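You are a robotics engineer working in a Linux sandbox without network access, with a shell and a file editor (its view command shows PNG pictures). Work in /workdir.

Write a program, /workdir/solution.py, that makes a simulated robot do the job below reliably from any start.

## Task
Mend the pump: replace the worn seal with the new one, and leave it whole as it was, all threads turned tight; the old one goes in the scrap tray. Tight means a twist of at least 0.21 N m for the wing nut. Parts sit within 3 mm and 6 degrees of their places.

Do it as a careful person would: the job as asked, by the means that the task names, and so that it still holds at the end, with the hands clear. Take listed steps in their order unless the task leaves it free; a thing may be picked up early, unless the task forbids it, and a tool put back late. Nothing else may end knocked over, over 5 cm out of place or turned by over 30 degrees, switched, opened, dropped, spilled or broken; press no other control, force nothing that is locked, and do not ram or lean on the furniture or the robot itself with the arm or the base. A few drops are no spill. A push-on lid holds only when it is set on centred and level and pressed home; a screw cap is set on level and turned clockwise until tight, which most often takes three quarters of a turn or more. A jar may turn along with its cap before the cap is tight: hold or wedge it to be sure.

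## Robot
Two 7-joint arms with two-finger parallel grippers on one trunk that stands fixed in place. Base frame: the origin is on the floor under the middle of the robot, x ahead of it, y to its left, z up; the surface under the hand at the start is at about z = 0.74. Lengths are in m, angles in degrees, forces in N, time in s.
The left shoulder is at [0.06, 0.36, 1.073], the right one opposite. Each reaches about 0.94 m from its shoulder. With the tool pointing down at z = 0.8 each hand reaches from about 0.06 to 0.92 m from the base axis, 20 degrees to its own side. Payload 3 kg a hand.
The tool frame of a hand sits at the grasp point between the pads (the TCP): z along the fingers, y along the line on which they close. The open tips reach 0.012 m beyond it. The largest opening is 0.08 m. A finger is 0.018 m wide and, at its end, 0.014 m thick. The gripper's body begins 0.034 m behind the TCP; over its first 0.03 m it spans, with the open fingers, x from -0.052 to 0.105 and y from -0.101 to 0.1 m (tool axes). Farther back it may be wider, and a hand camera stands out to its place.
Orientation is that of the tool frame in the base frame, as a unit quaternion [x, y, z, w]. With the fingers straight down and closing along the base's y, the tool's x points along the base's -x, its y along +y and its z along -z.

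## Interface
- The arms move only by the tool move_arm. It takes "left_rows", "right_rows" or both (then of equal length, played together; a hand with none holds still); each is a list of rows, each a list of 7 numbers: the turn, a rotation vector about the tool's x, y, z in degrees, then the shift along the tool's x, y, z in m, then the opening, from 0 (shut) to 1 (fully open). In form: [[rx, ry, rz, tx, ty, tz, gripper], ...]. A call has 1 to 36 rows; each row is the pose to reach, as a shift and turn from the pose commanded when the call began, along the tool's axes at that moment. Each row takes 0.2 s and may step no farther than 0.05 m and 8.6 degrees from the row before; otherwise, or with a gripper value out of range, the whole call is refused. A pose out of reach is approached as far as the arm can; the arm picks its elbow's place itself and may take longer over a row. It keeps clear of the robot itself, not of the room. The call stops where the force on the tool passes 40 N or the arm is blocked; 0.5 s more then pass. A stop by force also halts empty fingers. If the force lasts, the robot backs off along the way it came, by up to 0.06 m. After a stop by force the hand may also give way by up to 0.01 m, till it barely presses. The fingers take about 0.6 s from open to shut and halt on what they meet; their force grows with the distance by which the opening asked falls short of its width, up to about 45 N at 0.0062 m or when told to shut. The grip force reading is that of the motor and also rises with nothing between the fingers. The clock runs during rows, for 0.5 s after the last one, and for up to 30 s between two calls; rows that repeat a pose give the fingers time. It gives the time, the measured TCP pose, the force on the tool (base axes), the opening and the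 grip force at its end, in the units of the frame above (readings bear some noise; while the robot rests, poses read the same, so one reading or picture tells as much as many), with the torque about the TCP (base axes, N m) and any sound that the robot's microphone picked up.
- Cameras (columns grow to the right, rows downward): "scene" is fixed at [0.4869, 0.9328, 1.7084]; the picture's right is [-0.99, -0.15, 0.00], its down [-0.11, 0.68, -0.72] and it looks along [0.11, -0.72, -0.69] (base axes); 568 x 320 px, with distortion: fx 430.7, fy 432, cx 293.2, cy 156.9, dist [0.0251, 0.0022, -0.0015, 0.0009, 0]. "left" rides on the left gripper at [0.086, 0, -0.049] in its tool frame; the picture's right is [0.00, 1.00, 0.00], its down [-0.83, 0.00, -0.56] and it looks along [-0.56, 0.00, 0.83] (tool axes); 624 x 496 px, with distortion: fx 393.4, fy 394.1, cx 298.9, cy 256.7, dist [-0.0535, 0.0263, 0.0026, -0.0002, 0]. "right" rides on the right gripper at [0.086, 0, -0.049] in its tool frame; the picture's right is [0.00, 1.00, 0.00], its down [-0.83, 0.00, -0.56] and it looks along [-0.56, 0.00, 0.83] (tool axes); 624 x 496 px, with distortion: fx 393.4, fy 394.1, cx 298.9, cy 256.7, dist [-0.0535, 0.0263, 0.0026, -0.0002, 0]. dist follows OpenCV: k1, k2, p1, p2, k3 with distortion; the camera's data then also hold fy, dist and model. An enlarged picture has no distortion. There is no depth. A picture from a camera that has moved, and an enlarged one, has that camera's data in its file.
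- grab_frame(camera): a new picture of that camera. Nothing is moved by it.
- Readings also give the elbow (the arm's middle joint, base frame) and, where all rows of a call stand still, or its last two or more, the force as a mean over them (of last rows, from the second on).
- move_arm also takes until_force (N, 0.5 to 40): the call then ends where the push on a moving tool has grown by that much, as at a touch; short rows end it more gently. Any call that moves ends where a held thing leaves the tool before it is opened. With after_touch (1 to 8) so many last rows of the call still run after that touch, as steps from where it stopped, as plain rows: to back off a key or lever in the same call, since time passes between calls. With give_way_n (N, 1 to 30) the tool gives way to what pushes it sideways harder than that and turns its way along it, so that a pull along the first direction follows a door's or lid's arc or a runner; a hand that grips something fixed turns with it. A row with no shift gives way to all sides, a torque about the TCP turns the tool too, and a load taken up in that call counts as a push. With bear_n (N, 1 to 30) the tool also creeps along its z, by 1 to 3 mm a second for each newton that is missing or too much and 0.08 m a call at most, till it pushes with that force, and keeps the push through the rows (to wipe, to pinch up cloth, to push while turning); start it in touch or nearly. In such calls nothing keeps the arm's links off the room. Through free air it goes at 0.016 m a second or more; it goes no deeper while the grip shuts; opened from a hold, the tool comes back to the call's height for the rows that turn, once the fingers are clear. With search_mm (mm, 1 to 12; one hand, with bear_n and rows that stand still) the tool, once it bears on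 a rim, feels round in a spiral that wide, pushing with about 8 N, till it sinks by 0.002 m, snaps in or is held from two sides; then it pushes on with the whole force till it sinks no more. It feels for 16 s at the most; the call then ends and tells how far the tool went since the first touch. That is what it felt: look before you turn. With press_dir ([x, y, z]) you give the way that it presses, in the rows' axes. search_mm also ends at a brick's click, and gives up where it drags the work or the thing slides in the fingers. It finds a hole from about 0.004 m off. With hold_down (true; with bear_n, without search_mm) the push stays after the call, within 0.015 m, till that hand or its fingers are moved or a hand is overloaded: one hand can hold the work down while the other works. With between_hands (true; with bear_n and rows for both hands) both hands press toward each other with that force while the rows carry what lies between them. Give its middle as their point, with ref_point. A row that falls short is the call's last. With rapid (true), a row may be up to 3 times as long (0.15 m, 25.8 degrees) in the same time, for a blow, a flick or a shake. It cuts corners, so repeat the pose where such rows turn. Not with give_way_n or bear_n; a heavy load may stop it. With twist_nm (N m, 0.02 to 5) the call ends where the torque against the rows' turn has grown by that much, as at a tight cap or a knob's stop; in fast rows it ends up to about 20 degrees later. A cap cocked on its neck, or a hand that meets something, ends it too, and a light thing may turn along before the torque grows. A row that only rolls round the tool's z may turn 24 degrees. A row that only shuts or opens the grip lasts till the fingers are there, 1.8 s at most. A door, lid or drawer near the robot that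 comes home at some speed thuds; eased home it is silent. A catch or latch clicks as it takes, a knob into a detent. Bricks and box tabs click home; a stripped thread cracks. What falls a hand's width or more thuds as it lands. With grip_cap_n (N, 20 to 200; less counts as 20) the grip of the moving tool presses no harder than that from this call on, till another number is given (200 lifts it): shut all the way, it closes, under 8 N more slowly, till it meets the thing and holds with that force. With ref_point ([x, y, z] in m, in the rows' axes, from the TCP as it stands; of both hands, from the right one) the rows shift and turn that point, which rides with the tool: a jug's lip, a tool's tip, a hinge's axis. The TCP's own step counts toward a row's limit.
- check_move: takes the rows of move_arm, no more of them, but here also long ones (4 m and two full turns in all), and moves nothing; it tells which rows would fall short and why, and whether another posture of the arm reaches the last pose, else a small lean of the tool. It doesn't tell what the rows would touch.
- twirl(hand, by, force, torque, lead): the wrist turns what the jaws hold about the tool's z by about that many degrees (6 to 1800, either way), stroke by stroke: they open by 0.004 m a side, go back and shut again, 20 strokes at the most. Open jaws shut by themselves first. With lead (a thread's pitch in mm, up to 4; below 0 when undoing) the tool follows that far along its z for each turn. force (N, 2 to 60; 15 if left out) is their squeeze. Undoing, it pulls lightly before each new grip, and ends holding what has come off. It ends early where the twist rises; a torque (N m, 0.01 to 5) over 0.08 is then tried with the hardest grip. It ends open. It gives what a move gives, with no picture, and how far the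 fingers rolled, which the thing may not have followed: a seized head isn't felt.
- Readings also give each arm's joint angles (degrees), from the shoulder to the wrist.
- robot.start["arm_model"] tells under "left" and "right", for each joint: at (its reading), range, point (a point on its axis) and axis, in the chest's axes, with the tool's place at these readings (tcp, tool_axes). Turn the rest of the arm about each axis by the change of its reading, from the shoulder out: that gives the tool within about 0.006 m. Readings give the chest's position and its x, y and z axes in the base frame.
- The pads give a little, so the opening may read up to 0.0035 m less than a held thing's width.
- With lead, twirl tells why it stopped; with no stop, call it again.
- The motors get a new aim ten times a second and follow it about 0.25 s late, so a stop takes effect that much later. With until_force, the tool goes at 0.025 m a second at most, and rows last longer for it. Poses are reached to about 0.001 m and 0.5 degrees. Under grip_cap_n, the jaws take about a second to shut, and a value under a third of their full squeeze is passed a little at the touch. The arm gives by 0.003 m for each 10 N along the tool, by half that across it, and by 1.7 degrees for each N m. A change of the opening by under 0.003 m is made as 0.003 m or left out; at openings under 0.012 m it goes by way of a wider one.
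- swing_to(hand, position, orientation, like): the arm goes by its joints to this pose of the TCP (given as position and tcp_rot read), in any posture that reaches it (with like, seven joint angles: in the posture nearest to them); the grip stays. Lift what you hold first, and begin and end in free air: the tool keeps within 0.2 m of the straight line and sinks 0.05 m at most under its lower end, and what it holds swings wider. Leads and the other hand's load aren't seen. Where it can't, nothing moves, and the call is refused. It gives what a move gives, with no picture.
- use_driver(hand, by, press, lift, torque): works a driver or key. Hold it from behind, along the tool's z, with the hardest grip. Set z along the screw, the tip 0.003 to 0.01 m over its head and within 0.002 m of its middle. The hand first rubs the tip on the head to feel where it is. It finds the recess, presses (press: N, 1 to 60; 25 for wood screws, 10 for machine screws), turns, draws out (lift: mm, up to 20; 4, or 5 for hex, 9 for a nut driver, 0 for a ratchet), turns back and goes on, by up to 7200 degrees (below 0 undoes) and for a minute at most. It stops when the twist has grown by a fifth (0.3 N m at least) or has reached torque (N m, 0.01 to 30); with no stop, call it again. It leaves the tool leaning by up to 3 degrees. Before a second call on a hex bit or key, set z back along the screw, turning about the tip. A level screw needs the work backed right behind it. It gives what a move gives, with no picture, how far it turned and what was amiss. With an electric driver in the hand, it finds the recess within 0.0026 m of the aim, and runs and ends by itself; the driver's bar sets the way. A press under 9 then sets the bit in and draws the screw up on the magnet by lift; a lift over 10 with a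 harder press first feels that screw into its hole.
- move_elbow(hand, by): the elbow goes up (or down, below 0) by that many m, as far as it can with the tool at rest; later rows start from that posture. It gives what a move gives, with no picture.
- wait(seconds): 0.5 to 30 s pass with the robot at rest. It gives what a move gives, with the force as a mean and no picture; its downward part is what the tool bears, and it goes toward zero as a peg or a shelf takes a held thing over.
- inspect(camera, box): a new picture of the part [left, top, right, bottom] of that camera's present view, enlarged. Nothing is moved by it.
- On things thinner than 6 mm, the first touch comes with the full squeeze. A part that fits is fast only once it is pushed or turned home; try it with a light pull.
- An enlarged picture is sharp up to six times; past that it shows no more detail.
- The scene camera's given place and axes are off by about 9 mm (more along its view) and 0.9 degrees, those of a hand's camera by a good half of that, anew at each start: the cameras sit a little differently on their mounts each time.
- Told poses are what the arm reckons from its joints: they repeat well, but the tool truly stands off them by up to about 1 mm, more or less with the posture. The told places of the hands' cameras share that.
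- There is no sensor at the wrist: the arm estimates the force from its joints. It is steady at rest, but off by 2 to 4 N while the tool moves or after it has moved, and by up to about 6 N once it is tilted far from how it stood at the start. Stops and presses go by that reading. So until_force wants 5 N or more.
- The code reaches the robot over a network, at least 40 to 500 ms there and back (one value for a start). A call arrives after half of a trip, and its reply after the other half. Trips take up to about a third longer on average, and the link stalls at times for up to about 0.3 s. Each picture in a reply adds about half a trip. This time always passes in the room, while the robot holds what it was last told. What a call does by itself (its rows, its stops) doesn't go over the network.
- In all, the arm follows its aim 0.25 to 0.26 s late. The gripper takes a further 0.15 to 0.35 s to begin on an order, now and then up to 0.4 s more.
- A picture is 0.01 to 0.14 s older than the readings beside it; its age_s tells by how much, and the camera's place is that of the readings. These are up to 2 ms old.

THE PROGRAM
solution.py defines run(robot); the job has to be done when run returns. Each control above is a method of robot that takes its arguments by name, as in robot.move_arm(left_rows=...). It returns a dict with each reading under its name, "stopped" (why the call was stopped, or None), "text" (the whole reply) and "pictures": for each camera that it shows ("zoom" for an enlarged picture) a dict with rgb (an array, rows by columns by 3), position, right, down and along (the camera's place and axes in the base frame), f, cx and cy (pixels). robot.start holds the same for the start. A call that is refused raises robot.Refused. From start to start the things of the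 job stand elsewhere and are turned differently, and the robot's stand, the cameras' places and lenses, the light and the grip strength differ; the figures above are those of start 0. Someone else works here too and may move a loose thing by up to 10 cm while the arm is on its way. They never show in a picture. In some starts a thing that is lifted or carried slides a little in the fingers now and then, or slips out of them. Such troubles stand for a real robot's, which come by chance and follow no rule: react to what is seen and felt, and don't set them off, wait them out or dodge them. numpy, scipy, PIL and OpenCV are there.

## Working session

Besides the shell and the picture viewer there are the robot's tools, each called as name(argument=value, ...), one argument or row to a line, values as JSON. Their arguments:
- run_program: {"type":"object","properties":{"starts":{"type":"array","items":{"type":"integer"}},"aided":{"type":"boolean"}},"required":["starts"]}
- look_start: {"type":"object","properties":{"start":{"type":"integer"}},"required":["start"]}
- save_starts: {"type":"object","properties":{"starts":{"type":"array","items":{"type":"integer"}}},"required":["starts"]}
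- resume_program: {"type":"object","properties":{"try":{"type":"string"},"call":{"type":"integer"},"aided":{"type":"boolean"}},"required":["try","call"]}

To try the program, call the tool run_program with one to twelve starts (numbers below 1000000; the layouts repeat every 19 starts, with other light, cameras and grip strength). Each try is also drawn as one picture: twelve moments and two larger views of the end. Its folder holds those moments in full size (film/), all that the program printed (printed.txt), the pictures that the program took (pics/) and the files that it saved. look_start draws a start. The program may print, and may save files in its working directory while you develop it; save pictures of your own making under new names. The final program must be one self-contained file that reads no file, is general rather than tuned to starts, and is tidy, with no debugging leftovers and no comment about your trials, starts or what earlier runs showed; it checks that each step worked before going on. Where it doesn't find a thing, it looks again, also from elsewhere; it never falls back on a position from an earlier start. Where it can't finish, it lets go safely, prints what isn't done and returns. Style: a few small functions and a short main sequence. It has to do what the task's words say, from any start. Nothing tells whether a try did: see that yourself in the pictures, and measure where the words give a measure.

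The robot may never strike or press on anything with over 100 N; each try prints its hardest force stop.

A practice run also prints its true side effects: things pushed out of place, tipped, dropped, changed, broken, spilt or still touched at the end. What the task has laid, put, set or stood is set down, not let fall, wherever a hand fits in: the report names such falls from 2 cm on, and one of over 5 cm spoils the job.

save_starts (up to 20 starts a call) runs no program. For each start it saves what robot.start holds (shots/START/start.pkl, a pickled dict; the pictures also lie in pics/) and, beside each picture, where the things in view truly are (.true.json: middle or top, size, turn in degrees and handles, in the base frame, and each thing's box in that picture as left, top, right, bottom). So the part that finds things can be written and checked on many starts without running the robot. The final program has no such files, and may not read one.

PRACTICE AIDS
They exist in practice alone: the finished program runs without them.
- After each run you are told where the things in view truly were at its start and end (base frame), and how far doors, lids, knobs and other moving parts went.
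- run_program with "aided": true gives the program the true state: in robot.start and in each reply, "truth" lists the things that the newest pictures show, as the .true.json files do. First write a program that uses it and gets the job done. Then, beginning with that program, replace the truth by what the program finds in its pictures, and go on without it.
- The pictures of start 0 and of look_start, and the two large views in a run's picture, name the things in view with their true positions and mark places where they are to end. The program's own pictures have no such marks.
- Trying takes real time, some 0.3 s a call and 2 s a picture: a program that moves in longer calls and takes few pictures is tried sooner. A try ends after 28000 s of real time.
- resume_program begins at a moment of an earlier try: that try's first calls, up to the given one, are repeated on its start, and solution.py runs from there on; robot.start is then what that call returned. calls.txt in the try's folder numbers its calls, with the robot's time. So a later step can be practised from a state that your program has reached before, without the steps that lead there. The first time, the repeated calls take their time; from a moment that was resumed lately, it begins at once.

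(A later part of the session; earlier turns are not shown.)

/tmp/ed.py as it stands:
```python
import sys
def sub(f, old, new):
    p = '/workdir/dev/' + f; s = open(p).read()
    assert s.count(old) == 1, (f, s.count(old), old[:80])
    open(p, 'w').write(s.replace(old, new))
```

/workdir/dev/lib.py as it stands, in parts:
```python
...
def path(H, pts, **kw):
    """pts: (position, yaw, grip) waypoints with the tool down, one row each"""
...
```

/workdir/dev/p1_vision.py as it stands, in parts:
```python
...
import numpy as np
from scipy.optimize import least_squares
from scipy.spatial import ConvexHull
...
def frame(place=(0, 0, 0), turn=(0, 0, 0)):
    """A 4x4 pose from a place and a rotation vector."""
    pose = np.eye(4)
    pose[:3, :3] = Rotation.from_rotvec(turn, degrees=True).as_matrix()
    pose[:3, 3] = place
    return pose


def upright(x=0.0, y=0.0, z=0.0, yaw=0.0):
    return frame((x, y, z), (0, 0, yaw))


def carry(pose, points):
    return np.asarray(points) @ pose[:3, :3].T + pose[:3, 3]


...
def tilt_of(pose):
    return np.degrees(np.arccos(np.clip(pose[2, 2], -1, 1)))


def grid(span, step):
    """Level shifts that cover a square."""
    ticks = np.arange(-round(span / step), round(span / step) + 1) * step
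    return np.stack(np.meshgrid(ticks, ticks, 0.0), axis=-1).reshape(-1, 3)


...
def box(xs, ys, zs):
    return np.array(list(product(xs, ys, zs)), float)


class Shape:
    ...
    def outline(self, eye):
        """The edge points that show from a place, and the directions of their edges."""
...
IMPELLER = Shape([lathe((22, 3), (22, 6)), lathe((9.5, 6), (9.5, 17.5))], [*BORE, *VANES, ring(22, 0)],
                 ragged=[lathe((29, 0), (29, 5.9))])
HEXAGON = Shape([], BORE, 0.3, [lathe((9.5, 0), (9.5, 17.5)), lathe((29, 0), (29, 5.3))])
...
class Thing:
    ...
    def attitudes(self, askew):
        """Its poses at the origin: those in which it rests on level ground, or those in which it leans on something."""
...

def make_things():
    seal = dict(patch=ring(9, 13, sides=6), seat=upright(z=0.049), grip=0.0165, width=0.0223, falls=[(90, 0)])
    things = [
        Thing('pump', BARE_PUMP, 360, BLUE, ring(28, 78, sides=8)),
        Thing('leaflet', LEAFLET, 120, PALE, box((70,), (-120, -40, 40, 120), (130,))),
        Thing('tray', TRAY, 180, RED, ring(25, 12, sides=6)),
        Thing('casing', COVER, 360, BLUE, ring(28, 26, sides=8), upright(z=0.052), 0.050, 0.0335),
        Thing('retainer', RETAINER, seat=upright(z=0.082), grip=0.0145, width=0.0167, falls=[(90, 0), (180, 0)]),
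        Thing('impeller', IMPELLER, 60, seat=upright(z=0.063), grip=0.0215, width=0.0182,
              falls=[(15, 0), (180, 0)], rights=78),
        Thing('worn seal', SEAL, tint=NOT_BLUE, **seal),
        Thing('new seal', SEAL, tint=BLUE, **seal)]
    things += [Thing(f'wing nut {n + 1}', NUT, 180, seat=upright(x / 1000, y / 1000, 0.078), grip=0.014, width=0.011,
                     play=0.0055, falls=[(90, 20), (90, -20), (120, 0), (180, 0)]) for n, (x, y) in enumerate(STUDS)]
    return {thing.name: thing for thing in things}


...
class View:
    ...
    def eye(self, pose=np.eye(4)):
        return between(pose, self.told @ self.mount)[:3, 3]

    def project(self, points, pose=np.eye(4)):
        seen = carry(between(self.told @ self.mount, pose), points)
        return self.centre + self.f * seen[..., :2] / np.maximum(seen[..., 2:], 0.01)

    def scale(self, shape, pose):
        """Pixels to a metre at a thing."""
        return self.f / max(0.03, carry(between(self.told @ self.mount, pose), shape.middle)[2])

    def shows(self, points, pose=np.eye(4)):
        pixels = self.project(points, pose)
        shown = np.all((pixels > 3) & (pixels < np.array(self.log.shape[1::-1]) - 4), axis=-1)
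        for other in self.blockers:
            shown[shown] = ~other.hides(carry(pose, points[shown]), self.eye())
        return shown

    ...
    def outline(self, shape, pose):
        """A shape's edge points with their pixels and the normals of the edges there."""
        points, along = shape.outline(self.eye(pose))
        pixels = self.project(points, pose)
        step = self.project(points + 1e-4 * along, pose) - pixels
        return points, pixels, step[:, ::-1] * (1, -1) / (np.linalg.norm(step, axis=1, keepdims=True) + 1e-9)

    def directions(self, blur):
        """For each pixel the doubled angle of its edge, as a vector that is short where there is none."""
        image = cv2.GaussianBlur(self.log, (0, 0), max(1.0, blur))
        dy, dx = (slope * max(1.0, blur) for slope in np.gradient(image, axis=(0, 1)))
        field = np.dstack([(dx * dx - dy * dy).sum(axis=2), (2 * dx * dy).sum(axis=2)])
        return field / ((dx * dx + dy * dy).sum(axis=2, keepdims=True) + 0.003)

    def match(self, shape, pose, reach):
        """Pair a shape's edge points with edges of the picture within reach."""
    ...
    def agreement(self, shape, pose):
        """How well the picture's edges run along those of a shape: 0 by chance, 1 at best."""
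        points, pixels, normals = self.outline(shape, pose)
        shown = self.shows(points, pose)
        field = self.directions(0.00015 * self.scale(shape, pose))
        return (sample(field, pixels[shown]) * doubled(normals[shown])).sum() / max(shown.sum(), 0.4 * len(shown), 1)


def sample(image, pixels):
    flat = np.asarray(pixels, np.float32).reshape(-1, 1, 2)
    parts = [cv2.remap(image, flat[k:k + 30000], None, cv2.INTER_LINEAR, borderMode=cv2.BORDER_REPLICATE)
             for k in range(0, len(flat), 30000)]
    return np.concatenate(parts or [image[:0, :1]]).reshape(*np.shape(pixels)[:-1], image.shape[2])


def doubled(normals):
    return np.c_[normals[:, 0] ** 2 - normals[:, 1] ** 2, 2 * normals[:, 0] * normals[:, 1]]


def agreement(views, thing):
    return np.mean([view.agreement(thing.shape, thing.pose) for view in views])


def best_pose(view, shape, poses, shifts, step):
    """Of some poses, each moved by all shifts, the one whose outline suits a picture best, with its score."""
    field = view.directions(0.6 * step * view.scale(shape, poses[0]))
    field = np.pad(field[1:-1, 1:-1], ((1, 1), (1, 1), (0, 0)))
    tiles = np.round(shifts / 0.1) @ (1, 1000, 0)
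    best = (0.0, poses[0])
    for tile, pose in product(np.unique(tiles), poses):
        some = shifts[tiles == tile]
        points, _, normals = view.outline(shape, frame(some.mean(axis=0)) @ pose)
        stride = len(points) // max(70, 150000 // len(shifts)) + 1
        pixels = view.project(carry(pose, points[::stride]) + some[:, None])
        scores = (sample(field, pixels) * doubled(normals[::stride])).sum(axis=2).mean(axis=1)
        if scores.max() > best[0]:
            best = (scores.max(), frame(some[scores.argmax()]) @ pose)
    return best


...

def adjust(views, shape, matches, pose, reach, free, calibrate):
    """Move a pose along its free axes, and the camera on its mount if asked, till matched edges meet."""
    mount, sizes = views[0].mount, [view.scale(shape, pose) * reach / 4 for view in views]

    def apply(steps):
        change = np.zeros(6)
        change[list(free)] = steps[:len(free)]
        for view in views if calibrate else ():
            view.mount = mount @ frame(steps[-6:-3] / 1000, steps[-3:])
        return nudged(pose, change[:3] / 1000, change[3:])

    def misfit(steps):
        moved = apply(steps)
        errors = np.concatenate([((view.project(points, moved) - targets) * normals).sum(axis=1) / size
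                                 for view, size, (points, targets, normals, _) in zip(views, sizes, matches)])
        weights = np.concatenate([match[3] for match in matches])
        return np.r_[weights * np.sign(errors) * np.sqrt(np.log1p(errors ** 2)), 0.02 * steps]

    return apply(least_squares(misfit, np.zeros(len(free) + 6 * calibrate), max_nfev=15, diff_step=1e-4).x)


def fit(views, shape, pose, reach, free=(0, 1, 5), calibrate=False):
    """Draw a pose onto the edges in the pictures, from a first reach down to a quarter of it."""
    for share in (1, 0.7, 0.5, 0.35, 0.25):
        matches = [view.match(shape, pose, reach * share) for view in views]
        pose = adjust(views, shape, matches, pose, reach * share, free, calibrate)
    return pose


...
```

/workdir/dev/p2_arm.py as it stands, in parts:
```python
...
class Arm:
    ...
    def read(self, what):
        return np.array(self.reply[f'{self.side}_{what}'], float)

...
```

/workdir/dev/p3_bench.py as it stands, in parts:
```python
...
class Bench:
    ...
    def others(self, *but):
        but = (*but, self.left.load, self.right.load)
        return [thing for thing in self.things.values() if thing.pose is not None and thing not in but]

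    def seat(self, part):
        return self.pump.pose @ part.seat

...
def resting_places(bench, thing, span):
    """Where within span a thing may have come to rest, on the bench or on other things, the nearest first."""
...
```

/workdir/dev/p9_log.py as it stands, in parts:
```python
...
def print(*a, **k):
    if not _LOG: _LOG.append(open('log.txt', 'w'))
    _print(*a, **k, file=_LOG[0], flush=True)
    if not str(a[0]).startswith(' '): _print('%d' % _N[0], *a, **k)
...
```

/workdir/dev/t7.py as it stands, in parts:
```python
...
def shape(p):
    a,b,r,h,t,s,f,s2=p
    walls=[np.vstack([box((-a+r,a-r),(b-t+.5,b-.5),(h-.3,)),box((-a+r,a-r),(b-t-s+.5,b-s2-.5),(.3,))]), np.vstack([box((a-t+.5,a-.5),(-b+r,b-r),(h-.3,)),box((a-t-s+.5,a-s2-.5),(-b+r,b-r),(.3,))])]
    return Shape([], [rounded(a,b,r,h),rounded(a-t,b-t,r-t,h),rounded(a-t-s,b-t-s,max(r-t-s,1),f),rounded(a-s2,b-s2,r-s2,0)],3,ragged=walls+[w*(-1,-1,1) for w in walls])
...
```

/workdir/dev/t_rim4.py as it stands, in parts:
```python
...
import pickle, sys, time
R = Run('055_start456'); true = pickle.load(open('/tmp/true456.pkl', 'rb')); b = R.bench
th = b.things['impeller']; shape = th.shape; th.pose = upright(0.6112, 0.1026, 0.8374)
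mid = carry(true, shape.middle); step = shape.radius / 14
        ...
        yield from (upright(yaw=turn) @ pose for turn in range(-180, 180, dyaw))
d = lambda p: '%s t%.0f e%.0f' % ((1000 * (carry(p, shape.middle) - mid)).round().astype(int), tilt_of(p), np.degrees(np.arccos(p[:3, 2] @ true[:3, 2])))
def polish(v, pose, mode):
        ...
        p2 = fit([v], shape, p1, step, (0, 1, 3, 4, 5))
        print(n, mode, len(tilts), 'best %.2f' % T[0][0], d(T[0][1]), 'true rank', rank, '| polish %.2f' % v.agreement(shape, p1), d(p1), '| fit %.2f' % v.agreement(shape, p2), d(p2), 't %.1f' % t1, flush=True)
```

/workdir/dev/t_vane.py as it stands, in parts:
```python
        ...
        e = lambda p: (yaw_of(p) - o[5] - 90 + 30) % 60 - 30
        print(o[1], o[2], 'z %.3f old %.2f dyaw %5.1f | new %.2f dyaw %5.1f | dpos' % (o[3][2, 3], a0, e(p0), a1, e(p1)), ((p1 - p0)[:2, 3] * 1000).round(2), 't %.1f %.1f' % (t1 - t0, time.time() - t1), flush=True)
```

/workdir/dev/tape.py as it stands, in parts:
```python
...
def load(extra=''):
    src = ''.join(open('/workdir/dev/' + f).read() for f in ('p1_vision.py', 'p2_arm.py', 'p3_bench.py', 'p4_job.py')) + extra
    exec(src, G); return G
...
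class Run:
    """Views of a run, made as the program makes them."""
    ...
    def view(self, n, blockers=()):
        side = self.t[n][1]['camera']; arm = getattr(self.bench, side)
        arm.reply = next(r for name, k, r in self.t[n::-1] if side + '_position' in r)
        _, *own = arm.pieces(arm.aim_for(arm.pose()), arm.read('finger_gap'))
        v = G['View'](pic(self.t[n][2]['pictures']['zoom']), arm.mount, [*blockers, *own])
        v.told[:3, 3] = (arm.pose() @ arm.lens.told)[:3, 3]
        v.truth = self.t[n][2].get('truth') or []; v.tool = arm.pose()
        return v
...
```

```bash
cd /workdir/dev; cat > t_tiles.py <<'EOF'
from tape import *; G = load(); globals().update(G)
import pickle, sys, time
def state(run, upto):
    R = Run(run); b = R.bench; best = {}
    for m in re.finditer(r'(\d+) spot (.*?) span (\S+) agree (\S+) \[(.*?)\] yaw (\S+) tilt (\S+)', R.log):
        if int(m[1]) <= upto and float(m[4]) > 0.6 - 0.18 * (float(m[3]) < .1) and int(m[7]) == 0:
            b.things[m[2]].pose = upright(*np.array(m[5].split(), float), float(m[6]))
    for t in b.things.values():
        if t.pose is None and t.seat is not None: t.pose = b.seat(t)
    b.wood = np.median(R.view(next(n for n in range(5, 20) if R.t[n][0] == 'inspect')).log, axis=(0, 1))
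    return R, b
def tile_of(v, th, places):
    c = np.array(v.log.shape[1::-1]) / 2
    off = np.linalg.norm(v.project(places + th.shape.middle) - c, axis=1)
    near = places[off < c[1] * 0.5]
    if not len(near): return near
    return near[np.linalg.norm((near - np.median(near, axis=0))[:, :2], axis=1) < 0.04]
EOF
cat > t_rim5.py <<'EOF'
from t_tiles import *
R, b = state('055_start456', 155); true = pickle.load(open('/tmp/true456.pkl', 'rb'))
th = b.things['impeller']; shape = th.shape; th.pose = upright(0.6112, 0.1026, 0.8374)
mid = carry(true, shape.middle); step = shape.radius / 14
places = resting_places(b, th, 0.15)
def best(view, shape, poses, shifts, step):
    sc = view.scale(shape, poses[0])
    field = cv2.GaussianBlur(view.directions(0.0002 * sc), (0, 0), 0.5 * step * sc)
    field = np.pad(field[1:-1, 1:-1], ((1, 1), (1, 1), (0, 0))); out = []
    for pose in poses:
        points, _, normals = view.outline(shape, frame(shifts.mean(axis=0)) @ pose)
        stride = len(points) // max(70, 150000 // len(shifts)) + 1
        pixels = view.project(carry(pose, points[::stride]) + shifts[:, None]); dn = doubled(normals[::stride])
        scores = (sample(field, pixels) * (dn - dn.mean(axis=0))).sum(axis=2).mean(axis=1)
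        out.append((scores.max(), frame(shifts[scores.argmax()]) @ pose))
    return sorted(out, key=lambda o: -o[0])
def att(th, tilts, dyaw):
    for tilt in tilts:
        pose = frame(turn=(tilt, 0, 0))
        pose[:3, 3] -= (*carry(pose, th.shape.middle * (0, 0, 1))[:2], replace(th, pose=pose).bottom)
        yield from (upright(yaw=turn) @ pose for turn in range(-180, 180, dyaw))
d = lambda p: '%s t%.0f e%.0f' % ((1000 * (carry(p, shape.middle) - mid)).round().astype(int), tilt_of(p), np.degrees(np.arccos(p[:3, 2] @ true[:3, 2])))
def polish(v, pose):
    for size in (8, 6, 4, 2, 2):
        poses = [pose @ frame(shape.middle, turn) @ frame(-shape.middle) for turn in box(*[(-size, 0, size)] * 3)]
        s = step * size / 8
        sc, pose = best(v, shape, poses, box(*[np.arange(-2, 3) * s] * 2, (-s, 0, s)), s)[0]
    return sc, pose
for n in map(int, sys.argv[1:]):
    v = R.view(n, b.others(th)); tile = tile_of(v, th, places)
    if not len(tile): continue
    middle = tile.mean(axis=0)
    shifts = (tile[:, None] - middle + grid(0.0022, step)).reshape(-1, 3); t0 = time.time()
    T = best(v, shape, [frame(middle) @ p for p in att(th, range(15, 180, 15), 15)], shifts, step); t1 = time.time()
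    rank = next((k for k, (s, p) in enumerate(T) if np.linalg.norm(carry(p, shape.middle) - mid) < 0.014 and p[:3, 2] @ true[:3, 2] > 0.9), None)
    sc, p1 = polish(v, T[0][1])
    p2 = fit([v], shape, p1, step / 2, (0, 1, 3, 4, 5))
    print(n, len(tile), 'best %.2f' % T[0][0], d(T[0][1]), 'true rank', rank, '| polish %.2f %.2f' % (sc, v.agreement(shape, p1)), d(p1), '| fit %.2f' % v.agreement(shape, p2), d(p2), 't %.1f %.1f' % (t1 - t0, time.time() - t1), flush=True)
EOF
(OMP_NUM_THREADS=1 timeout 570 python3 t_rim5.py $(seq 579 2 624) 646 709 > /tmp/f0.txt 2>&1 &) ; OMP_NUM_THREADS=1 timeout 570 python3 t_rim5.py $(seq 580 2 624) 650 711 > /tmp/f1.txt 2>&1; sleep 5; cat /tmp/f0.txt /tmp/f1.txt | sort
```

```text
579 257 best 0.13 [-6 -1  8] t75 e13 true rank 0 | polish 0.38 0.42 [-2  0  5] t69 e7 | fit 0.42 [-2  0  5] t70 e8 t 9.0 2.1
580 370 best 0.11 [ 48 -43  35] t135 e76 true rank None | polish 0.15 0.27 [ 43 -41  40] t137 e78 | fit 0.34 [ 42 -41  40] t135 e76 t 11.2 1.7
581 345 best 0.12 [ 58 -43   7] t90 e112 true rank None | polish 0.19 0.44 [ 52 -43   7] t93 e115 | fit 0.45 [ 51 -43   7] t92 e113 t 10.5 2.0
582 211 best 0.14 [4 5 5] t105 e167 true rank 2 | polish 0.37 0.40 [8 4 0] t110 e172 | fit 0.44 [ 8  4 -1] t110 e172 t 5.6 1.1
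583 310 best 0.12 [ 68 -69  -5] t105 e119 true rank None | polish 0.19 0.39 [ 71 -68  -7] t101 e116 | fit 0.38 [ 71 -68  -6] t99 e115 t 9.3 1.6
584 172 best 0.16 [  6   1 -11] t165 e107 true rank 3 | polish 0.35 0.36 [  6   1 -12] t170 e116 | fit 0.36 [  6   1 -12] t169 e118 t 4.5 1.0
585 170 best 0.12 [12  7 -6] t15 e75 true rank None | polish 0.25 0.25 [11  4 -7] t4 e62 | fit 0.22 [11  4 -8] t5 e59 t 7.8 1.7
586 348 best 0.12 [ 58 -65  11] t105 e119 true rank None | polish 0.21 0.39 [ 59 -66  10] t101 e116 | fit 0.40 [ 59 -66  10] t100 e115 t 8.2 2.0
587 368 best 0.12 [118  -5  29] t150 e93 true rank None | polish 0.17 0.50 [115  -4  34] t142 e86 | fit 0.50 [115  -4  34] t141 e85 t 10.3 1.7
588 439 best 0.13 [130  31  29] t150 e93 true rank None | polish 0.20 0.51 [132  34  27] t143 e87 | fit 0.49 [132  34  28] t143 e86 t 14.0 1.8
589 216 best 0.11 [-22  45   0] t75 e131 true rank None | polish 0.17 0.37 [-26  46   1] t67 e125 | fit 0.38 [-26  46   1] t66 e124 t 6.4 1.3
590 322 best 0.10 [ 46 -49  -1] t90 e112 true rank None | polish 0.19 0.43 [ 50 -50   1] t92 e114 | fit 0.51 [ 50 -49   1] t92 e113 t 7.1 1.4
591 218 best 0.11 [  50 -105   -2] t75 e131 true rank None | polish 0.14 0.19 [  52 -106   -4] t71 e128 | fit 0.19 [  52 -106   -4] t71 e128 t 5.1 1.4
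592 324 best 0.09 [90 31  5] t105 e106 true rank None | polish 0.13 0.06 [91 27  7] t104 e113 | fit 0.06 [91 27  7] t105 e114 t 6.5 1.4
593 359 best 0.09 [78 75 -1] t90 e86 true rank None | polish 0.12 0.07 [78 76 -1] t94 e88 | fit 0.05 [76 75 -2] t95 e88 t 8.8 1.6
594 277 best 0.12 [116 -87  -3] t90 e68 true rank None | polish 0.15 0.19 [113 -85   0] t86 e73 | fit 0.20 [113 -85   0] t86 e72 t 8.0 1.6
595 300 best 0.11 [124   9  29] t150 e93 true rank None | polish 0.19 0.53 [126  15  29] t142 e86 | fit 0.48 [127  15  29] t142 e86 t 8.4 1.7
596 298 best 0.09 [ 32 105   5] t45 e104 true rank None | polish 0.22 0.47 [ 34 108   2] t51 e109 | fit 0.47 [ 34 108   2] t52 e110 t 7.2 1.3
597 127 best 0.06 [-136  -25   -9] t105 e153 true rank None | polish 0.22 0.57 [-141  -19   -9] t87 e142 | fit 0.54 [-141  -18   -9] t87 e141 t 7.2 1.6
598 210 best 0.10 [-2 69 -7] t120 e84 true rank None | polish 0.19 0.37 [-3 69 -4] t116 e82 | fit 0.47 [-3 69 -4] t115 e81 t 6.8 1.7
599 248 best 0.12 [120  -3  29] t150 e93 true rank None | polish 0.18 0.44 [119  -3  31] t144 e88 | fit 0.48 [119  -3  31] t143 e86 t 5.9 1.2
600 330 best 0.09 [ 34 111 -17] t135 e76 true rank None | polish 0.20 0.48 [ 37 115 -22] t129 e71 | fit 0.45 [ 37 115 -22] t128 e70 t 7.0 1.1
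601 187 best 0.11 [  36 -131    6] t30 e93 true rank None | polish 0.12 0.14 [  32 -131   10] t28 e91 | fit 0.14 [  32 -131   10] t29 e92 t 4.7 1.2
602 97 best 0.08 [-130  -79   -7] t15 e52 true rank None | polish 0.14 0.15 [-129  -77   -3] t11 e63 | fit 0.08 [-129  -77   -3] t11 e61 t 4.8 1.2
603 293 best 0.08 [ 86 -27  -9] t150 e90 true rank None | polish 0.12 0.14 [ 88 -25 -13] t143 e81 | fit 0.14 [ 88 -25 -13] t144 e81 t 5.8 1.1
604 290 best 0.12 [126  29   8] t75 e92 true rank None | polish 0.13 0.07 [122  29  12] t74 e93 | fit 0.09 [122  29  12] t75 e94 t 5.5 1.2
605 189 best 0.12 [94 31 82] t45 e99 true rank None | polish 0.18 0.56 [96 32 78] t39 e96 | fit 0.57 [96 32 78] t39 e96 t 9.0 1.8
606 330 best 0.09 [70 71  7] t90 e86 true rank None | polish 0.12 0.14 [74 73  6] t92 e89 | fit 0.10 [75 73  5] t92 e89 t 6.6 1.1
607 305 best 0.10 [122   1  29] t150 e93 true rank None | polish 0.19 0.52 [124  10  30] t142 e86 | fit 0.47 [124  11  30] t142 e86 t 9.3 1.9
608 236 best 0.08 [-2 83 -1] t60 e85 true rank None | polish 0.20 0.41 [-3 79  1] t66 e98 | fit 0.51 [-4 79  1] t65 e99 t 4.2 1.1
609 206 best 0.11 [ 122 -107    2] t135 e76 true rank None | polish 0.20 0.45 [ 126 -109   -1] t137 e77 | fit 0.53 [ 127 -109   -1] t139 e78 t 9.1 1.6
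610 206 best 0.10 [ 98 -85  13] t90 e68 true rank None | polish 0.14 0.17 [ 99 -84  13] t88 e70 | fit 0.17 [ 99 -84  13] t88 e70 t 4.3 1.1
611 116 best 0.07 [-136   67    8] t105 e164 true rank None | polish 0.21 0.52 [-143   60   11] t87 e142 | fit 0.50 [-143   60   11] t86 e141 t 6.5 1.9
612 274 best 0.09 [50 61  7] t90 e94 true rank None | polish 0.09 0.03 [49 61  7] t90 e92 | fit 0.04 [49 61  7] t90 e93 t 7.5 1.9
613 150 best 0.10 [  94 -177  -12] t120 e124 true rank None | polish 0.16 0.48 [  92 -176   -9] t120 e122 | fit 0.47 [  92 -176   -9] t120 e122 t 8.7 1.6
614 56 best 0.08 [ -56 -191   -6] t60 e35 true rank None | polish 0.14 0.16 [ -55 -195   -6] t57 e27 | fit 0.16 [ -55 -195   -6] t57 e28 t 6.3 1.9
615 100 best 0.11 [130  35  29] t150 e93 true rank None | polish 0.19 0.47 [131  34  27] t142 e86 | fit 0.49 [131  33  27] t141 e85 t 5.5 1.7
616 286 best 0.10 [94  7 79] t45 e104 true rank None | polish 0.16 0.41 [88  9 82] t42 e98 | fit 0.40 [87 10 82] t41 e98 t 9.1 1.9
617 262 best 0.10 [42 85 -4] t45 e107 true rank None | polish 0.11 0.20 [44 86 -6] t47 e109 | fit 0.20 [45 85 -6] t48 e110 t 9.1 1.6
618 73 best 0.09 [  52 -157  -12] t120 e62 true rank None | polish 0.23 0.48 [  58 -158  -15] t128 e68 | fit 0.50 [  58 -157  -15] t129 e69 t 6.3 1.8
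619 267 best 0.09 [124  29   8] t75 e92 true rank None | polish 0.11 0.07 [124  30  10] t74 e93 | fit 0.09 [125  30  10] t75 e95 t 8.6 1.6
620 136 best 0.09 [ 130 -161   -4] t150 e93 true rank None | polish 0.18 0.46 [ 130 -163   -4] t142 e86 | fit 0.47 [ 129 -163   -4] t141 e85 t 6.9 1.9
621 94 best 0.10 [  78 -165    8] t120 e124 true rank None | polish 0.16 0.44 [  77 -168    6] t120 e122 | fit 0.44 [  77 -168    6] t120 e122 t 6.3 1.9
622 228 best 0.07 [96 67  5] t45 e106 true rank None | polish 0.10 0.14 [93 65  2] t42 e105 | fit 0.14 [93 64  2] t43 e106 t 8.3 1.9
623 79 best 0.09 [  94 -177  -12] t120 e124 true rank None | polish 0.16 0.45 [  90 -176   -9] t120 e122 | fit 0.45 [  89 -176   -9] t120 e122 t 4.7 1.2
624 68 best 0.08 [  96 -177  -12] t120 e124 true rank None | polish 0.16 0.44 [  89 -176   -9] t120 e122 | fit 0.45 [  89 -176   -9] t120 e122 t 6.1 1.9
646 246 best 0.13 [0 7 8] t75 e13 true rank 0 | polish 0.34 0.40 [0 2 5] t67 e4 | fit 0.38 [0 3 5] t67 e4 t 5.7 1.2
650 262 best 0.12 [-8  3  7] t90 e143 true rank 1 | polish 0.18 0.44 [-9  3  9] t91 e144 | fit 0.46 [-9  3  9] t91 e144 t 8.1 1.8
711 243 best 0.15 [ 0 -7  8] t75 e16 true rank 0 | polish 0.38 0.42 [-1 -4  5] t67 e6 | fit 0.45 [-1 -4  5] t66 e4 t 8.3 1.9
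```

```bash
cd /workdir/dev; cat > t_rim6.py <<'EOF'
from t_tiles import *
from scipy.optimize import minimize
R, b = state('055_start456', 155); true = pickle.load(open('/tmp/true456.pkl', 'rb'))
th = b.things['impeller']; shape = th.shape; th.pose = upright(0.6112, 0.1026, 0.8374)
mid = carry(true, shape.middle); step = shape.radius / 14
def d(p):
    return '%s t%.0f e%.0f' % ((1000 * (carry(p, shape.middle) - mid)).round().astype(int), tilt_of(p), np.degrees(np.arccos(min(1, p[:3, 2] @ true[:3, 2]))))
def spread(view, shape, pose, step):
    sc = view.scale(shape, pose)
    return cv2.GaussianBlur(view.directions(0.0002 * sc), (0, 0), 0.5 * step * sc)
def climb(views, shape, pose, step, levels, method):
    for size in step * np.array(levels):
        parts = []
        for view in views:
            points, _, normals = view.outline(shape, pose); shown = view.shows(points, pose); dn = doubled(normals[shown])
            parts.append((view, spread(view, shape, pose, size), points[shown], dn - dn.mean(axis=0)))
        def moved(x): return pose @ frame(shape.middle + x[:3] * size, np.degrees(x[3:] * size / shape.radius)) @ frame(-shape.middle)
        def cost(x):
            p = moved(x)
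            return 0.0003 * x @ x - np.mean([(sample(field, view.project(points, p)) * dn).sum(axis=1).mean() for view, field, points, dn in parts])
        if method == 'NM': r = minimize(cost, np.zeros(6), method='Nelder-Mead', options=dict(initial_simplex=np.vstack([np.zeros(6), np.eye(6)]), xatol=0.1, fatol=0.002))
        elif method == 'BFGS': r = minimize(cost, np.zeros(6), options=dict(eps=0.2, maxiter=15))
        else: r = minimize(cost, np.zeros(6), method=method, options=dict(xtol=0.1, ftol=0.01))
        pose = moved(r.x)
    return -r.fun, pose
if __name__ == '__main__':
  V = {n: R.view(n, b.others(th)) for n in (582, 646, 711)}
  for views in ([V[582]], [V[711]], [V[582], V[646]], [V[582], V[711]])[int(sys.argv[1])::2]:
    for method, levels in (('NM', (1, 1, .5, .25)), ('NM', (2, 1, 1, .5, .25)), ('BFGS', (2, 1, 1, .5, .25)), ('Powell', (1, 1, .5, .25))):
        rng = np.random.default_rng(0); out = []; t0 = time.time()
        for k in range(10):
            ray = mid - views[0].eye(); ray /= np.linalg.norm(ray); ax = rng.normal(size=2); ax *= 13 / np.linalg.norm(ax)
            p0 = frame(ray * rng.uniform(-.008, .008) + rng.normal(size=3) * .0012) @ true @ frame(shape.middle, (*ax, rng.uniform(-5, 5))) @ frame(-shape.middle)
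            s, p = climb(views, shape, p0, step, levels, method)
            out.append((s, np.mean([v.agreement(shape, p) for v in views]), np.degrees(np.arccos(min(1, p[:3, 2] @ true[:3, 2]))), 1000 * np.linalg.norm(carry(p, shape.middle) - mid)))
        out = np.array(out); print(len(views), method, levels, 't %.1f' % ((time.time() - t0) / 10), '\n  score', out[:, 0].round(2), '\n  agree', out[:, 1].round(2), '\n  err', out[:, 2].round(), out[:, 3].round(), flush=True)
EOF
(OMP_NUM_THREADS=1 timeout 570 python3 t_rim6.py 0 > /tmp/f0.txt 2>&1 &) ; OMP_NUM_THREADS=1 timeout 570 python3 t_rim6.py 1 > /tmp/f1.txt 2>&1; sleep 8; cat /tmp/f0.txt /tmp/f1.txt
```

```text
1 NM (1, 1, 0.5, 0.25) t 0.5 
  score [0.49 0.48 0.48 0.48 0.49 0.49 0.48 0.49 0.48 0.49] 
  agree [0.57 0.57 0.57 0.56 0.57 0.57 0.56 0.58 0.58 0.58] 
  err [4. 4. 4. 4. 4. 4. 4. 4. 4. 4.] [5. 4. 4. 6. 5. 5. 6. 4. 5. 5.]
1 NM (2, 1, 1, 0.5, 0.25) t 0.6 
  score [0.49 0.49 0.49 0.49 0.49 0.49 0.49 0.49 0.49 0.49] 
  agree [0.58 0.57 0.57 0.57 0.57 0.57 0.57 0.58 0.57 0.57] 
  err [4. 4. 4. 4. 4. 4. 4. 4. 4. 4.] [5. 5. 5. 6. 5. 4. 5. 5. 5. 5.]
1 BFGS (2, 1, 1, 0.5, 0.25) t 0.8 
  score [0.47 0.42 0.37 0.44 0.25 0.38 0.45 0.45 0.44 0.43] 
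  agree [0.51 0.44 0.4  0.48 0.28 0.4  0.48 0.5  0.47 0.45] 
  err [ 5.  5.  6.  4. 10.  7.  4.  5.  6.  3.] [ 6. 13. 18.  9.  4. 15.  9.  8.  7. 13.]
1 Powell (1, 1, 0.5, 0.25) t 0.4 
  score [0.49 0.46 0.48 0.49 0.49 0.46 0.47 0.44 0.44 0.46] 
  agree [0.57 0.52 0.56 0.59 0.57 0.52 0.55 0.51 0.49 0.51] 
  err [4. 3. 5. 4. 4. 3. 5. 5. 6. 3.] [4. 8. 4. 4. 5. 8. 1. 2. 2. 7.]
2 NM (1, 1, 0.5, 0.25) t 0.7 
  score [0.44 0.44 0.43 0.44 0.44 0.43 0.44 0.44 0.44 0.44] 
  agree [0.52 0.52 0.52 0.52 0.52 0.52 0.52 0.52 0.52 0.52] 
  err [4. 4. 4. 4. 4. 4. 4. 4. 4. 4.] [1. 1. 1. 1. 1. 1. 1. 1. 1. 1.]
2 NM (2, 1, 1, 0.5, 0.25) t 0.8 
  score [0.44 0.43 0.44 0.44 0.44 0.44 0.44 0.44 0.44 0.44] 
  agree [0.53 0.52 0.52 0.53 0.52 0.52 0.52 0.52 0.52 0.52] 
  err [4. 4. 4. 4. 4. 4. 4. 4. 4. 4.] [1. 1. 1. 1. 1. 1. 1. 1. 1. 1.]
2 BFGS (2, 1, 1, 0.5, 0.25) t 1.1 
  score [0.4  0.41 0.42 0.41 0.43 0.39 0.42 0.42 0.42 0.42] 
  agree [0.43 0.46 0.49 0.44 0.48 0.43 0.49 0.5  0.48 0.5 ] 
  err [5. 5. 4. 5. 5. 5. 5. 4. 4. 4.] [1. 1. 1. 1. 1. 1. 1. 1. 1. 1.]
2 Powell (1, 1, 0.5, 0.25) t 0.6 
  score [0.44 0.44 0.44 0.44 0.44 0.44 0.43 0.43 0.44 0.44] 
  agree [0.52 0.52 0.52 0.52 0.52 0.52 0.51 0.51 0.52 0.52] 
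  err [5. 4. 4. 5. 4. 4. 4. 5. 4. 4.] [1. 1. 1. 1. 1. 1. 1. 1. 1. 1.]
1 NM (1, 1, 0.5, 0.25) t 0.4 
  score [0.5  0.49 0.46 0.51 0.5  0.5  0.5  0.51 0.51 0.49] 
  agree [0.55 0.56 0.51 0.57 0.56 0.54 0.56 0.57 0.57 0.54] 
  err [4. 4. 3. 4. 4. 4. 4. 4. 4. 3.] [4. 4. 9. 3. 4. 5. 4. 3. 3. 6.]
1 NM (2, 1, 1, 0.5, 0.25) t 0.5 
  score [0.51 0.5  0.5  0.51 0.5  0.48 0.51 0.51 0.51 0.5 ] 
  agree [0.56 0.55 0.55 0.56 0.55 0.54 0.57 0.56 0.57 0.56] 
  err [4. 4. 4. 4. 4. 3. 4. 4. 4. 4.] [3. 5. 4. 4. 4. 6. 3. 3. 3. 4.]
1 BFGS (2, 1, 1, 0.5, 0.25) t 0.8 
  score [0.42 0.37 0.42 0.46 0.39 0.38 0.46 0.44 0.42 0.43] 
  agree [0.47 0.4  0.46 0.52 0.42 0.42 0.48 0.49 0.44 0.47] 
  err [6. 8. 4. 3. 6. 6. 4. 3. 2. 2.] [ 1. 12. 17.  9. 17. 13.  8. 10. 12. 12.]
1 Powell (1, 1, 0.5, 0.25) t 0.4 
  score [0.41 0.46 0.5  0.51 0.25 0.47 0.45 0.49 0.47 0.17] 
  agree [0.48 0.51 0.55 0.57 0.27 0.51 0.53 0.57 0.55 0.19] 
  err [ 5.  3.  4.  4. 19.  3.  5.  4.  5. 10.] [7. 9. 3. 3. 5. 7. 4. 1. 2. 6.]
2 NM (1, 1, 0.5, 0.25) t 0.8 
  score [0.44 0.42 0.42 0.43 0.43 0.43 0.43 0.43 0.43 0.43] 
  agree [0.5  0.49 0.49 0.49 0.49 0.5  0.49 0.49 0.49 0.5 ] 
  err [5. 5. 5. 5. 5. 5. 5. 5. 5. 5.] [1. 1. 1. 1. 1. 1. 1. 1. 1. 1.]
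2 NM (2, 1, 1, 0.5, 0.25) t 0.8 
  score [0.43 0.42 0.42 0.44 0.43 0.43 0.43 0.43 0.43 0.43] 
  agree [0.49 0.49 0.49 0.5  0.49 0.49 0.49 0.49 0.5  0.49] 
  err [5. 5. 5. 5. 5. 5. 5. 5. 5. 5.] [1. 1. 1. 1. 1. 1. 1. 1. 1. 1.]
2 BFGS (2, 1, 1, 0.5, 0.25) t 1.7 
  score [0.41 0.38 0.38 0.38 0.38 0.38 0.38 0.38 0.42 0.38] 
  agree [0.47 0.41 0.42 0.41 0.41 0.41 0.41 0.42 0.47 0.42] 
  err [5. 8. 7. 9. 8. 8. 7. 7. 5. 7.] [2. 3. 3. 3. 3. 3. 3. 2. 2. 2.]
2 Powell (1, 1, 0.5, 0.25) t 0.7 
  score [0.43 0.38 0.43 0.43 0.43 0.38 0.43 0.43 0.43 0.43] 
  agree [0.49 0.41 0.48 0.49 0.48 0.41 0.49 0.48 0.48 0.48] 
  err [4. 7. 4. 5. 5. 7. 5. 5. 4. 5.] [1. 2. 1. 1. 1. 2. 1. 1. 1. 1.]
```

```bash
cd /workdir/dev
cat > t_hunts.py <<'EOF'
# collect hunts from the tapes: for each, the scan that led to the find, its tile views and the final pose
from t_tiles import *
import glob, os
out = []
for dd in sorted(glob.glob('/workdir/runs/0[45][0-9]_start*')):
    run = dd.split('/')[-1]
    if run[:3] not in ('042', '047', '048', '049', '050', '051', '055') or not os.path.exists(dd + '/log.txt'): continue
    L = open(dd + '/log.txt').read().split('\n'); scan = None
    for l in L:
        m = re.match(r'\s+(\d+) hunt (.*?) from \[(.*?)\]', l)
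        if m: start = (int(m[1]), np.array(m[3].split(), float))
        m = re.match(r'\s+(\d+) scan (.*?) span (\S+) (askew)? ?tiles (\d+)', l)
        if m: scan = (int(m[1]), m[2], float(m[3]), bool(m[4]), int(m[5]))
        m = re.match(r'\s+(\d+) confirm (.*?) \[(.*?)\] yaw (\S+) tilt (\S+) \[(.*?)\]', l)
        if m: conf = int(m[1])
        m = re.match(r'found (.*?) \[(.*?)\] tilt (\d+) in (\d+) calls(.*)', l)
        if m: out.append(dict(run=run, name=m[1], start=start, scan=scan, conf=conf, middle=np.array(m[2].split(), float) / 1000, tilt=int(m[3]), calls=int(m[4]), true=m[5]))
pickle.dump(out, open('/tmp/hunts.pkl', 'wb'))
import collections
print(len(out), collections.Counter((o['name'].rstrip(' 123'), 'askew' * o['scan'][3], o['tilt'] > 10) for o in out))
EOF
python3 t_hunts.py
```

```text
292 Counter({('retainer', '', True): 76, ('wing nut', '', False): 54, ('worn seal', '', False): 29, ('impeller', '', False): 26, ('retainer', '', False): 26, ('new seal', '', False): 21, ('wing nut', '', True): 21, ('casing', '', False): 15, ('new seal', '', True): 13, ('impeller', 'askew', True): 5, ('worn seal', '', True): 4, ('impeller', '', True): 1, ('wing nut', 'askew', True): 1})
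```

```bash
cd /workdir/dev; cat > /tmp/e.py <<'EOF'
exec(open('/tmp/ed.py').read())
sub('p1_vision.py', 'from scipy.optimize import least_squares', 'from scipy.optimize import least_squares, minimize')
sub('p1_vision.py', '''    def directions(self, blur):
        """For each pixel the doubled angle of its edge, as a vector that is short where there is none."""
        image = cv2.GaussianBlur(self.log, (0, 0), max(1.0, blur))
        dy, dx = (slope * max(1.0, blur) for slope in np.gradient(image, axis=(0, 1)))
        field = np.dstack([(dx * dx - dy * dy).sum(axis=2), (2 * dx * dy).sum(axis=2)])
        return field / ((dx * dx + dy * dy).sum(axis=2, keepdims=True) + 0.003)
''', '''    def directions(self, shape, pose, reach=0.0):
        """For each pixel the doubled angle of the edges within reach, as a vector that is short where there are none."""
        scale = self.scale(shape, pose)
        blur = max(1.0, 0.00015 * scale)
        dy, dx = (slope * blur for slope in np.gradient(cv2.GaussianBlur(self.log, (0, 0), blur), axis=(0, 1)))
        field = np.dstack([(dx * dx - dy * dy).sum(axis=2), (2 * dx * dy).sum(axis=2)])
        field /= (dx * dx + dy * dy).sum(axis=2, keepdims=True) + 0.003
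        return np.pad(cv2.GaussianBlur(field, (0, 0), 0.1 + reach * scale / 2)[1:-1, 1:-1], ((1, 1), (1, 1), (0, 0)))

    def suits(self, field, points, normals):
        """How well directions run along an outline, or each of several. A straight edge or grain does not count."""
        wanted = doubled(normals) - doubled(normals).sum(axis=0) / max(1, len(normals))
        return (sample(field, self.project(points)) * wanted).sum(axis=(-2, -1))
''')
sub('p1_vision.py', '''        field = self.directions(0.00015 * self.scale(shape, pose))
''', '''        field = self.directions(shape, pose)
''')
sub('p1_vision.py', '''    field = view.directions(0.6 * step * view.scale(shape, poses[0]))
    field = np.pad(field[1:-1, 1:-1], ((1, 1), (1, 1), (0, 0)))
    tiles = np.round(shifts / 0.1) @ (1, 1000, 0)
''', '''    field, tiles = view.directions(shape, poses[0], step), np.round(shifts / 0.1) @ (1, 1000, 0)
''')
sub('p1_vision.py', '''        pixels = view.project(carry(pose, points[::stride]) + some[:, None])
        scores = (sample(field, pixels) * doubled(normals[::stride])).sum(axis=2).mean(axis=1)
''', '''        points, normals = points[::stride], normals[::stride]
        scores = view.suits(field, carry(pose, points) + some[:, None], normals) / len(points)
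''')
sub('p1_vision.py', '''def adjust(views''', '''def climb(views, shape, pose):
    """Shift and turn a pose freely, in ever finer steps, till it suits the pictures best. Gives its score too."""
    for step in shape.radius / np.array([14, 14, 28, 56]):
        sights = []
        for view in views:
            points, _, normals = view.outline(shape, pose)
            shown = view.shows(points, pose)
            field = view.directions(shape, pose, step) / max(shown.sum(), 0.4 * len(shown), 1)
            sights.append((view, field, points[shown], normals[shown]))

        def moved(steps):
            turn = np.degrees(steps[3:] * step / shape.radius)
            return pose @ frame(shape.middle + steps[:3] * step, turn) @ frame(-shape.middle)

        def cost(steps):
            scores = [view.suits(field, carry(moved(steps), points), normals) for view, field, points, normals in sights]
            return 0.0003 * steps @ steps - np.mean(scores)

        best = minimize(cost, np.zeros(6), method='Nelder-Mead',
                        options=dict(initial_simplex=np.eye(7, 6), xatol=0.1, fatol=0.002))
        pose = moved(best.x)
    return -best.fun, pose


def adjust(views''')
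EOF
python3 /tmp/e.py
cat > t_reg.py <<'EOF'
# regression of the tile search and the two-view check, old code against new
from t_tiles import *
O = {}; exec(''.join(open('/workdir/dev/old/v55/' + f).read() for f in ('p1_vision.py', 'p2_arm.py', 'p3_bench.py')), O)
H = pickle.load(open('/tmp/hunts.pkl', 'rb')); OT = O['make_things']()
def oldview(v):
    o = O['View'].__new__(O['View']); o.__dict__.update(v.__dict__); return o
def shifts_of(th, tile):
    step = th.shape.radius / 14; middle = tile.mean(axis=0)
    return step, middle, (tile[:, None] - middle + grid(0.0022, step)).reshape(-1, 3)
def old_tile(v, th, tile, askew):
    v = oldview(v); th = replace(OT[th.name], pose=th.pose); step, middle, shifts = shifts_of(th, tile)
    _, pose = O['best_pose'](v, th.shape, [frame(middle) @ p for p in th.attitudes(askew)], shifts, step)
    pose = O['fit']([v], th.shape, O['fit']([v], th.shape, pose, 1.5 * step), step, (0, 1, 3, 4, 5))
    return v.agreement(th.shape, pose), pose
def new_tile(v, th, tile, askew):
    step, middle, shifts = shifts_of(th, tile)
    _, pose = best_pose(v, th.shape, [frame(middle) @ p for p in th.attitudes(askew)], shifts, step)
    return climb([v], th.shape, pose)
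def pick(n, per):
    import collections; c = collections.Counter(); out = []
    for h in H[::-1]:
        k = (h['name'].rstrip(' 123'), h['scan'][3], h['tilt'] > 10); c[k] += 1
        if c[k] <= per: out.append(h)
    return sorted(out, key=lambda h: h['run'])[n::2]
if __name__ == '__main__':
  rng = np.random.default_rng(0)
  for h in pick(int(sys.argv[1]), int(sys.argv[2])):
    R, b = state(h['run'], h['start'][0]); th = b.things[h['name']]; th.pose = upright(*h['start'][1])
    end, _, span, askew, count = h['scan']; places = resting_places(b, th, span); others = b.others(th)
    V = [R.view(n, others) for n in range(end - count + 1, end + 1) if R.t[n][0] == 'inspect']
    off = [np.linalg.norm(v.project(h['middle']) - np.array(v.log.shape[1::-1]) / 2) for v in V]
    v = V[int(np.argmin(off))]; tile = tile_of(v, th, places)
    if not len(tile): print(h['run'], 'no tile'); continue
    def d(p):
        m = carry(p, th.shape.middle); px = np.linalg.norm(v.project(m) - v.project(h['middle'])) / v.scale(th.shape, p)
        return 'px %4.1f z %5.1f t %3.0f' % (px * 1000, 1000 * (m[2] - h['middle'][2]), tilt_of(p))
    (a0, p0), (a1, p1) = old_tile(v, th, tile, askew), new_tile(v, th, tile, askew)
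    fa = []
    for k in [k for k in rng.permutation(len(V)) if off[k] > 330][:2]:
        t2 = tile_of(V[k], th, places)
        if len(t2): s, p = new_tile(V[k], th, t2, askew); fa.append('%.2f>%.2f/%.2f' % (old_tile(V[k], th, t2, askew)[0], s, V[k].agreement(th.shape, p)))
    print('%-10s %s %4d t %3d | old %.2f %s | new %.2f/%.2f %s | false' % (h['name'], h['run'], end, h['tilt'], a0, d(p0), a1, v.agreement(th.shape, p1), d(p1)), *fa, flush=True)
EOF
(OMP_NUM_THREADS=1 python3 t_reg.py 0 8 > /tmp/f0.txt 2>&1 &) ; OMP_NUM_THREADS=1 timeout 570 python3 t_reg.py 1 8 > /tmp/f1.txt 2>&1; sleep 5; cat /tmp/f0.txt /tmp/f1.txt | sort
```

```text
impeller   048_start412 3863 t  94 | old 0.48 px 18.5 z  15.9 t  95 | new 0.13/0.14 px 30.4 z  13.1 t 126 | false 0.22>0.15/0.14 0.05>0.08/0.12
```

```bash
cd /workdir/dev; cat /tmp/f0.txt /tmp/f1.txt; ps aux --sort=-%cpu | head -5; free -m; ls -la /workdir/runs/048_start412/log.pkl
```

```text
impeller   048_start412 3863 t  94 | old 0.48 px 18.5 z  15.9 t  95 | new 0.13/0.14 px 30.4 z  13.1 t 126 | false 0.22>0.15/0.14 0.05>0.08/0.12
USER       PID %CPU %MEM    VSZ   RSS TTY      STAT START   TIME COMMAND
root        53  0.7  0.0      0     0 ?        S    Dec27   8:07 [kswapd0]
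root         1  0.6  0.3  68280 14844 ?        S<Ll Dec27   7:34 /process_api --firecracker-init --addr 0.0.0.0:2024 --max-ws-buffer-size 32768 --block-local-connections --log-vsock-port 5002 --control-vsock-port 5001 --listen-vsock-port 2024 --tcp-readiness-only --auth-required
               total        used        free      shared  buff/cache   available
Mem:            3984        2951         456          13         842        1032
Swap:              0           0           0
-rw-r--r-- 1 agent agent 1483260957 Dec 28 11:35 /workdir/runs/048_start412/log.pkl
```

```bash
cd /workdir/dev; pkill -f t_reg.py; cat > t_extract.py <<'EOF'
# small pickles of the hunts, for regression
import tape
from t_tiles import *
import collections, os
H = pickle.load(open('/tmp/hunts.pkl', 'rb')); c = collections.Counter(); P = []
for h in H[::-1]:
    k = (h['name'].rstrip(' 123'), h['scan'][3], h['tilt'] > 10); c[k] += 1
    if c[k] <= 16: P.append(h)
os.makedirs('/workdir/dev/hunts', exist_ok=True); rng = np.random.default_rng(0)
for run in sorted({h['run'] for h in P}):
    hs = [h for h in P if h['run'] == run]
    need = set(range(25)) | {n for h in hs for n in (*range(h['scan'][0] - h['scan'][4], h['scan'][0] + 1), h['conf'])}
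    T = []
    with open(f'/workdir/runs/{run}/log.pkl', 'rb') as f:
        while len(T) <= max(need):
            name, k, r = pickle.load(f)
            T.append((name, k, r if len(T) in need else {**r, 'pictures': {}}))
    tape.read = lambda run: T
    for h in hs:
        R, b = state(run, h['start'][0]); th = b.things[h['name']]; th.pose = upright(*h['start'][1])
        end, _, span, askew, count = h['scan']; places = resting_places(b, th, span)
        N = [n for n in range(end - count + 1, end + 1) if T[n][0] == 'inspect']; V = [R.view(n) for n in N]
        off = [np.linalg.norm(v.project(h['middle']) - np.array(v.log.shape[1::-1]) / 2) for v in V]
        ks = [int(np.argmin(off))] + [k for k in rng.permutation(len(V)) if off[k] > 330 and len(tile_of(V[k], th, places))][:3]
        pack = lambda n, v: dict(pic=T[n][2]['pictures']['zoom'], told=v.told, mount=v.mount, fingers=[f.pose for f in v.blockers[-2:]], tile=tile_of(v, th, places))
        if T[h['conf']][0] != 'inspect': continue
        pickle.dump(dict(h, poses={t.name: t.pose for t in b.things.values()}, height=b.height, wood=b.wood, views=[pack(N[k], V[k]) for k in ks], second=pack(h['conf'], R.view(h['conf']))), open(f'hunts/{run}_{end}.pkl', 'wb'))
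    print(run, len(hs), flush=True)
EOF
OMP_NUM_THREADS=1 timeout 570 python3 t_extract.py | tr '\n' ';'; ls hunts | wc -l; du -sh hunts
```

```text
042_start406 1;048_start412 6;048_start432 2;048_start433 4;048_start434 3;048_start435 5;048_start436 7;048_start437 4;048_start438 5;048_start439 4;048_start440 4;049_start412 6;049_start436 1;049_start437 1;049_start439 3;049_start442 11;049_start443 8;049_start444 5;050_start436 17;050_start437 4;050_start441 7;050_start445 13;050_start446 2;050_start447 6;050_start448 10;050_start449 9;055_start453 1;055_start459 1;055_start460 1;151
263M	hunts
```

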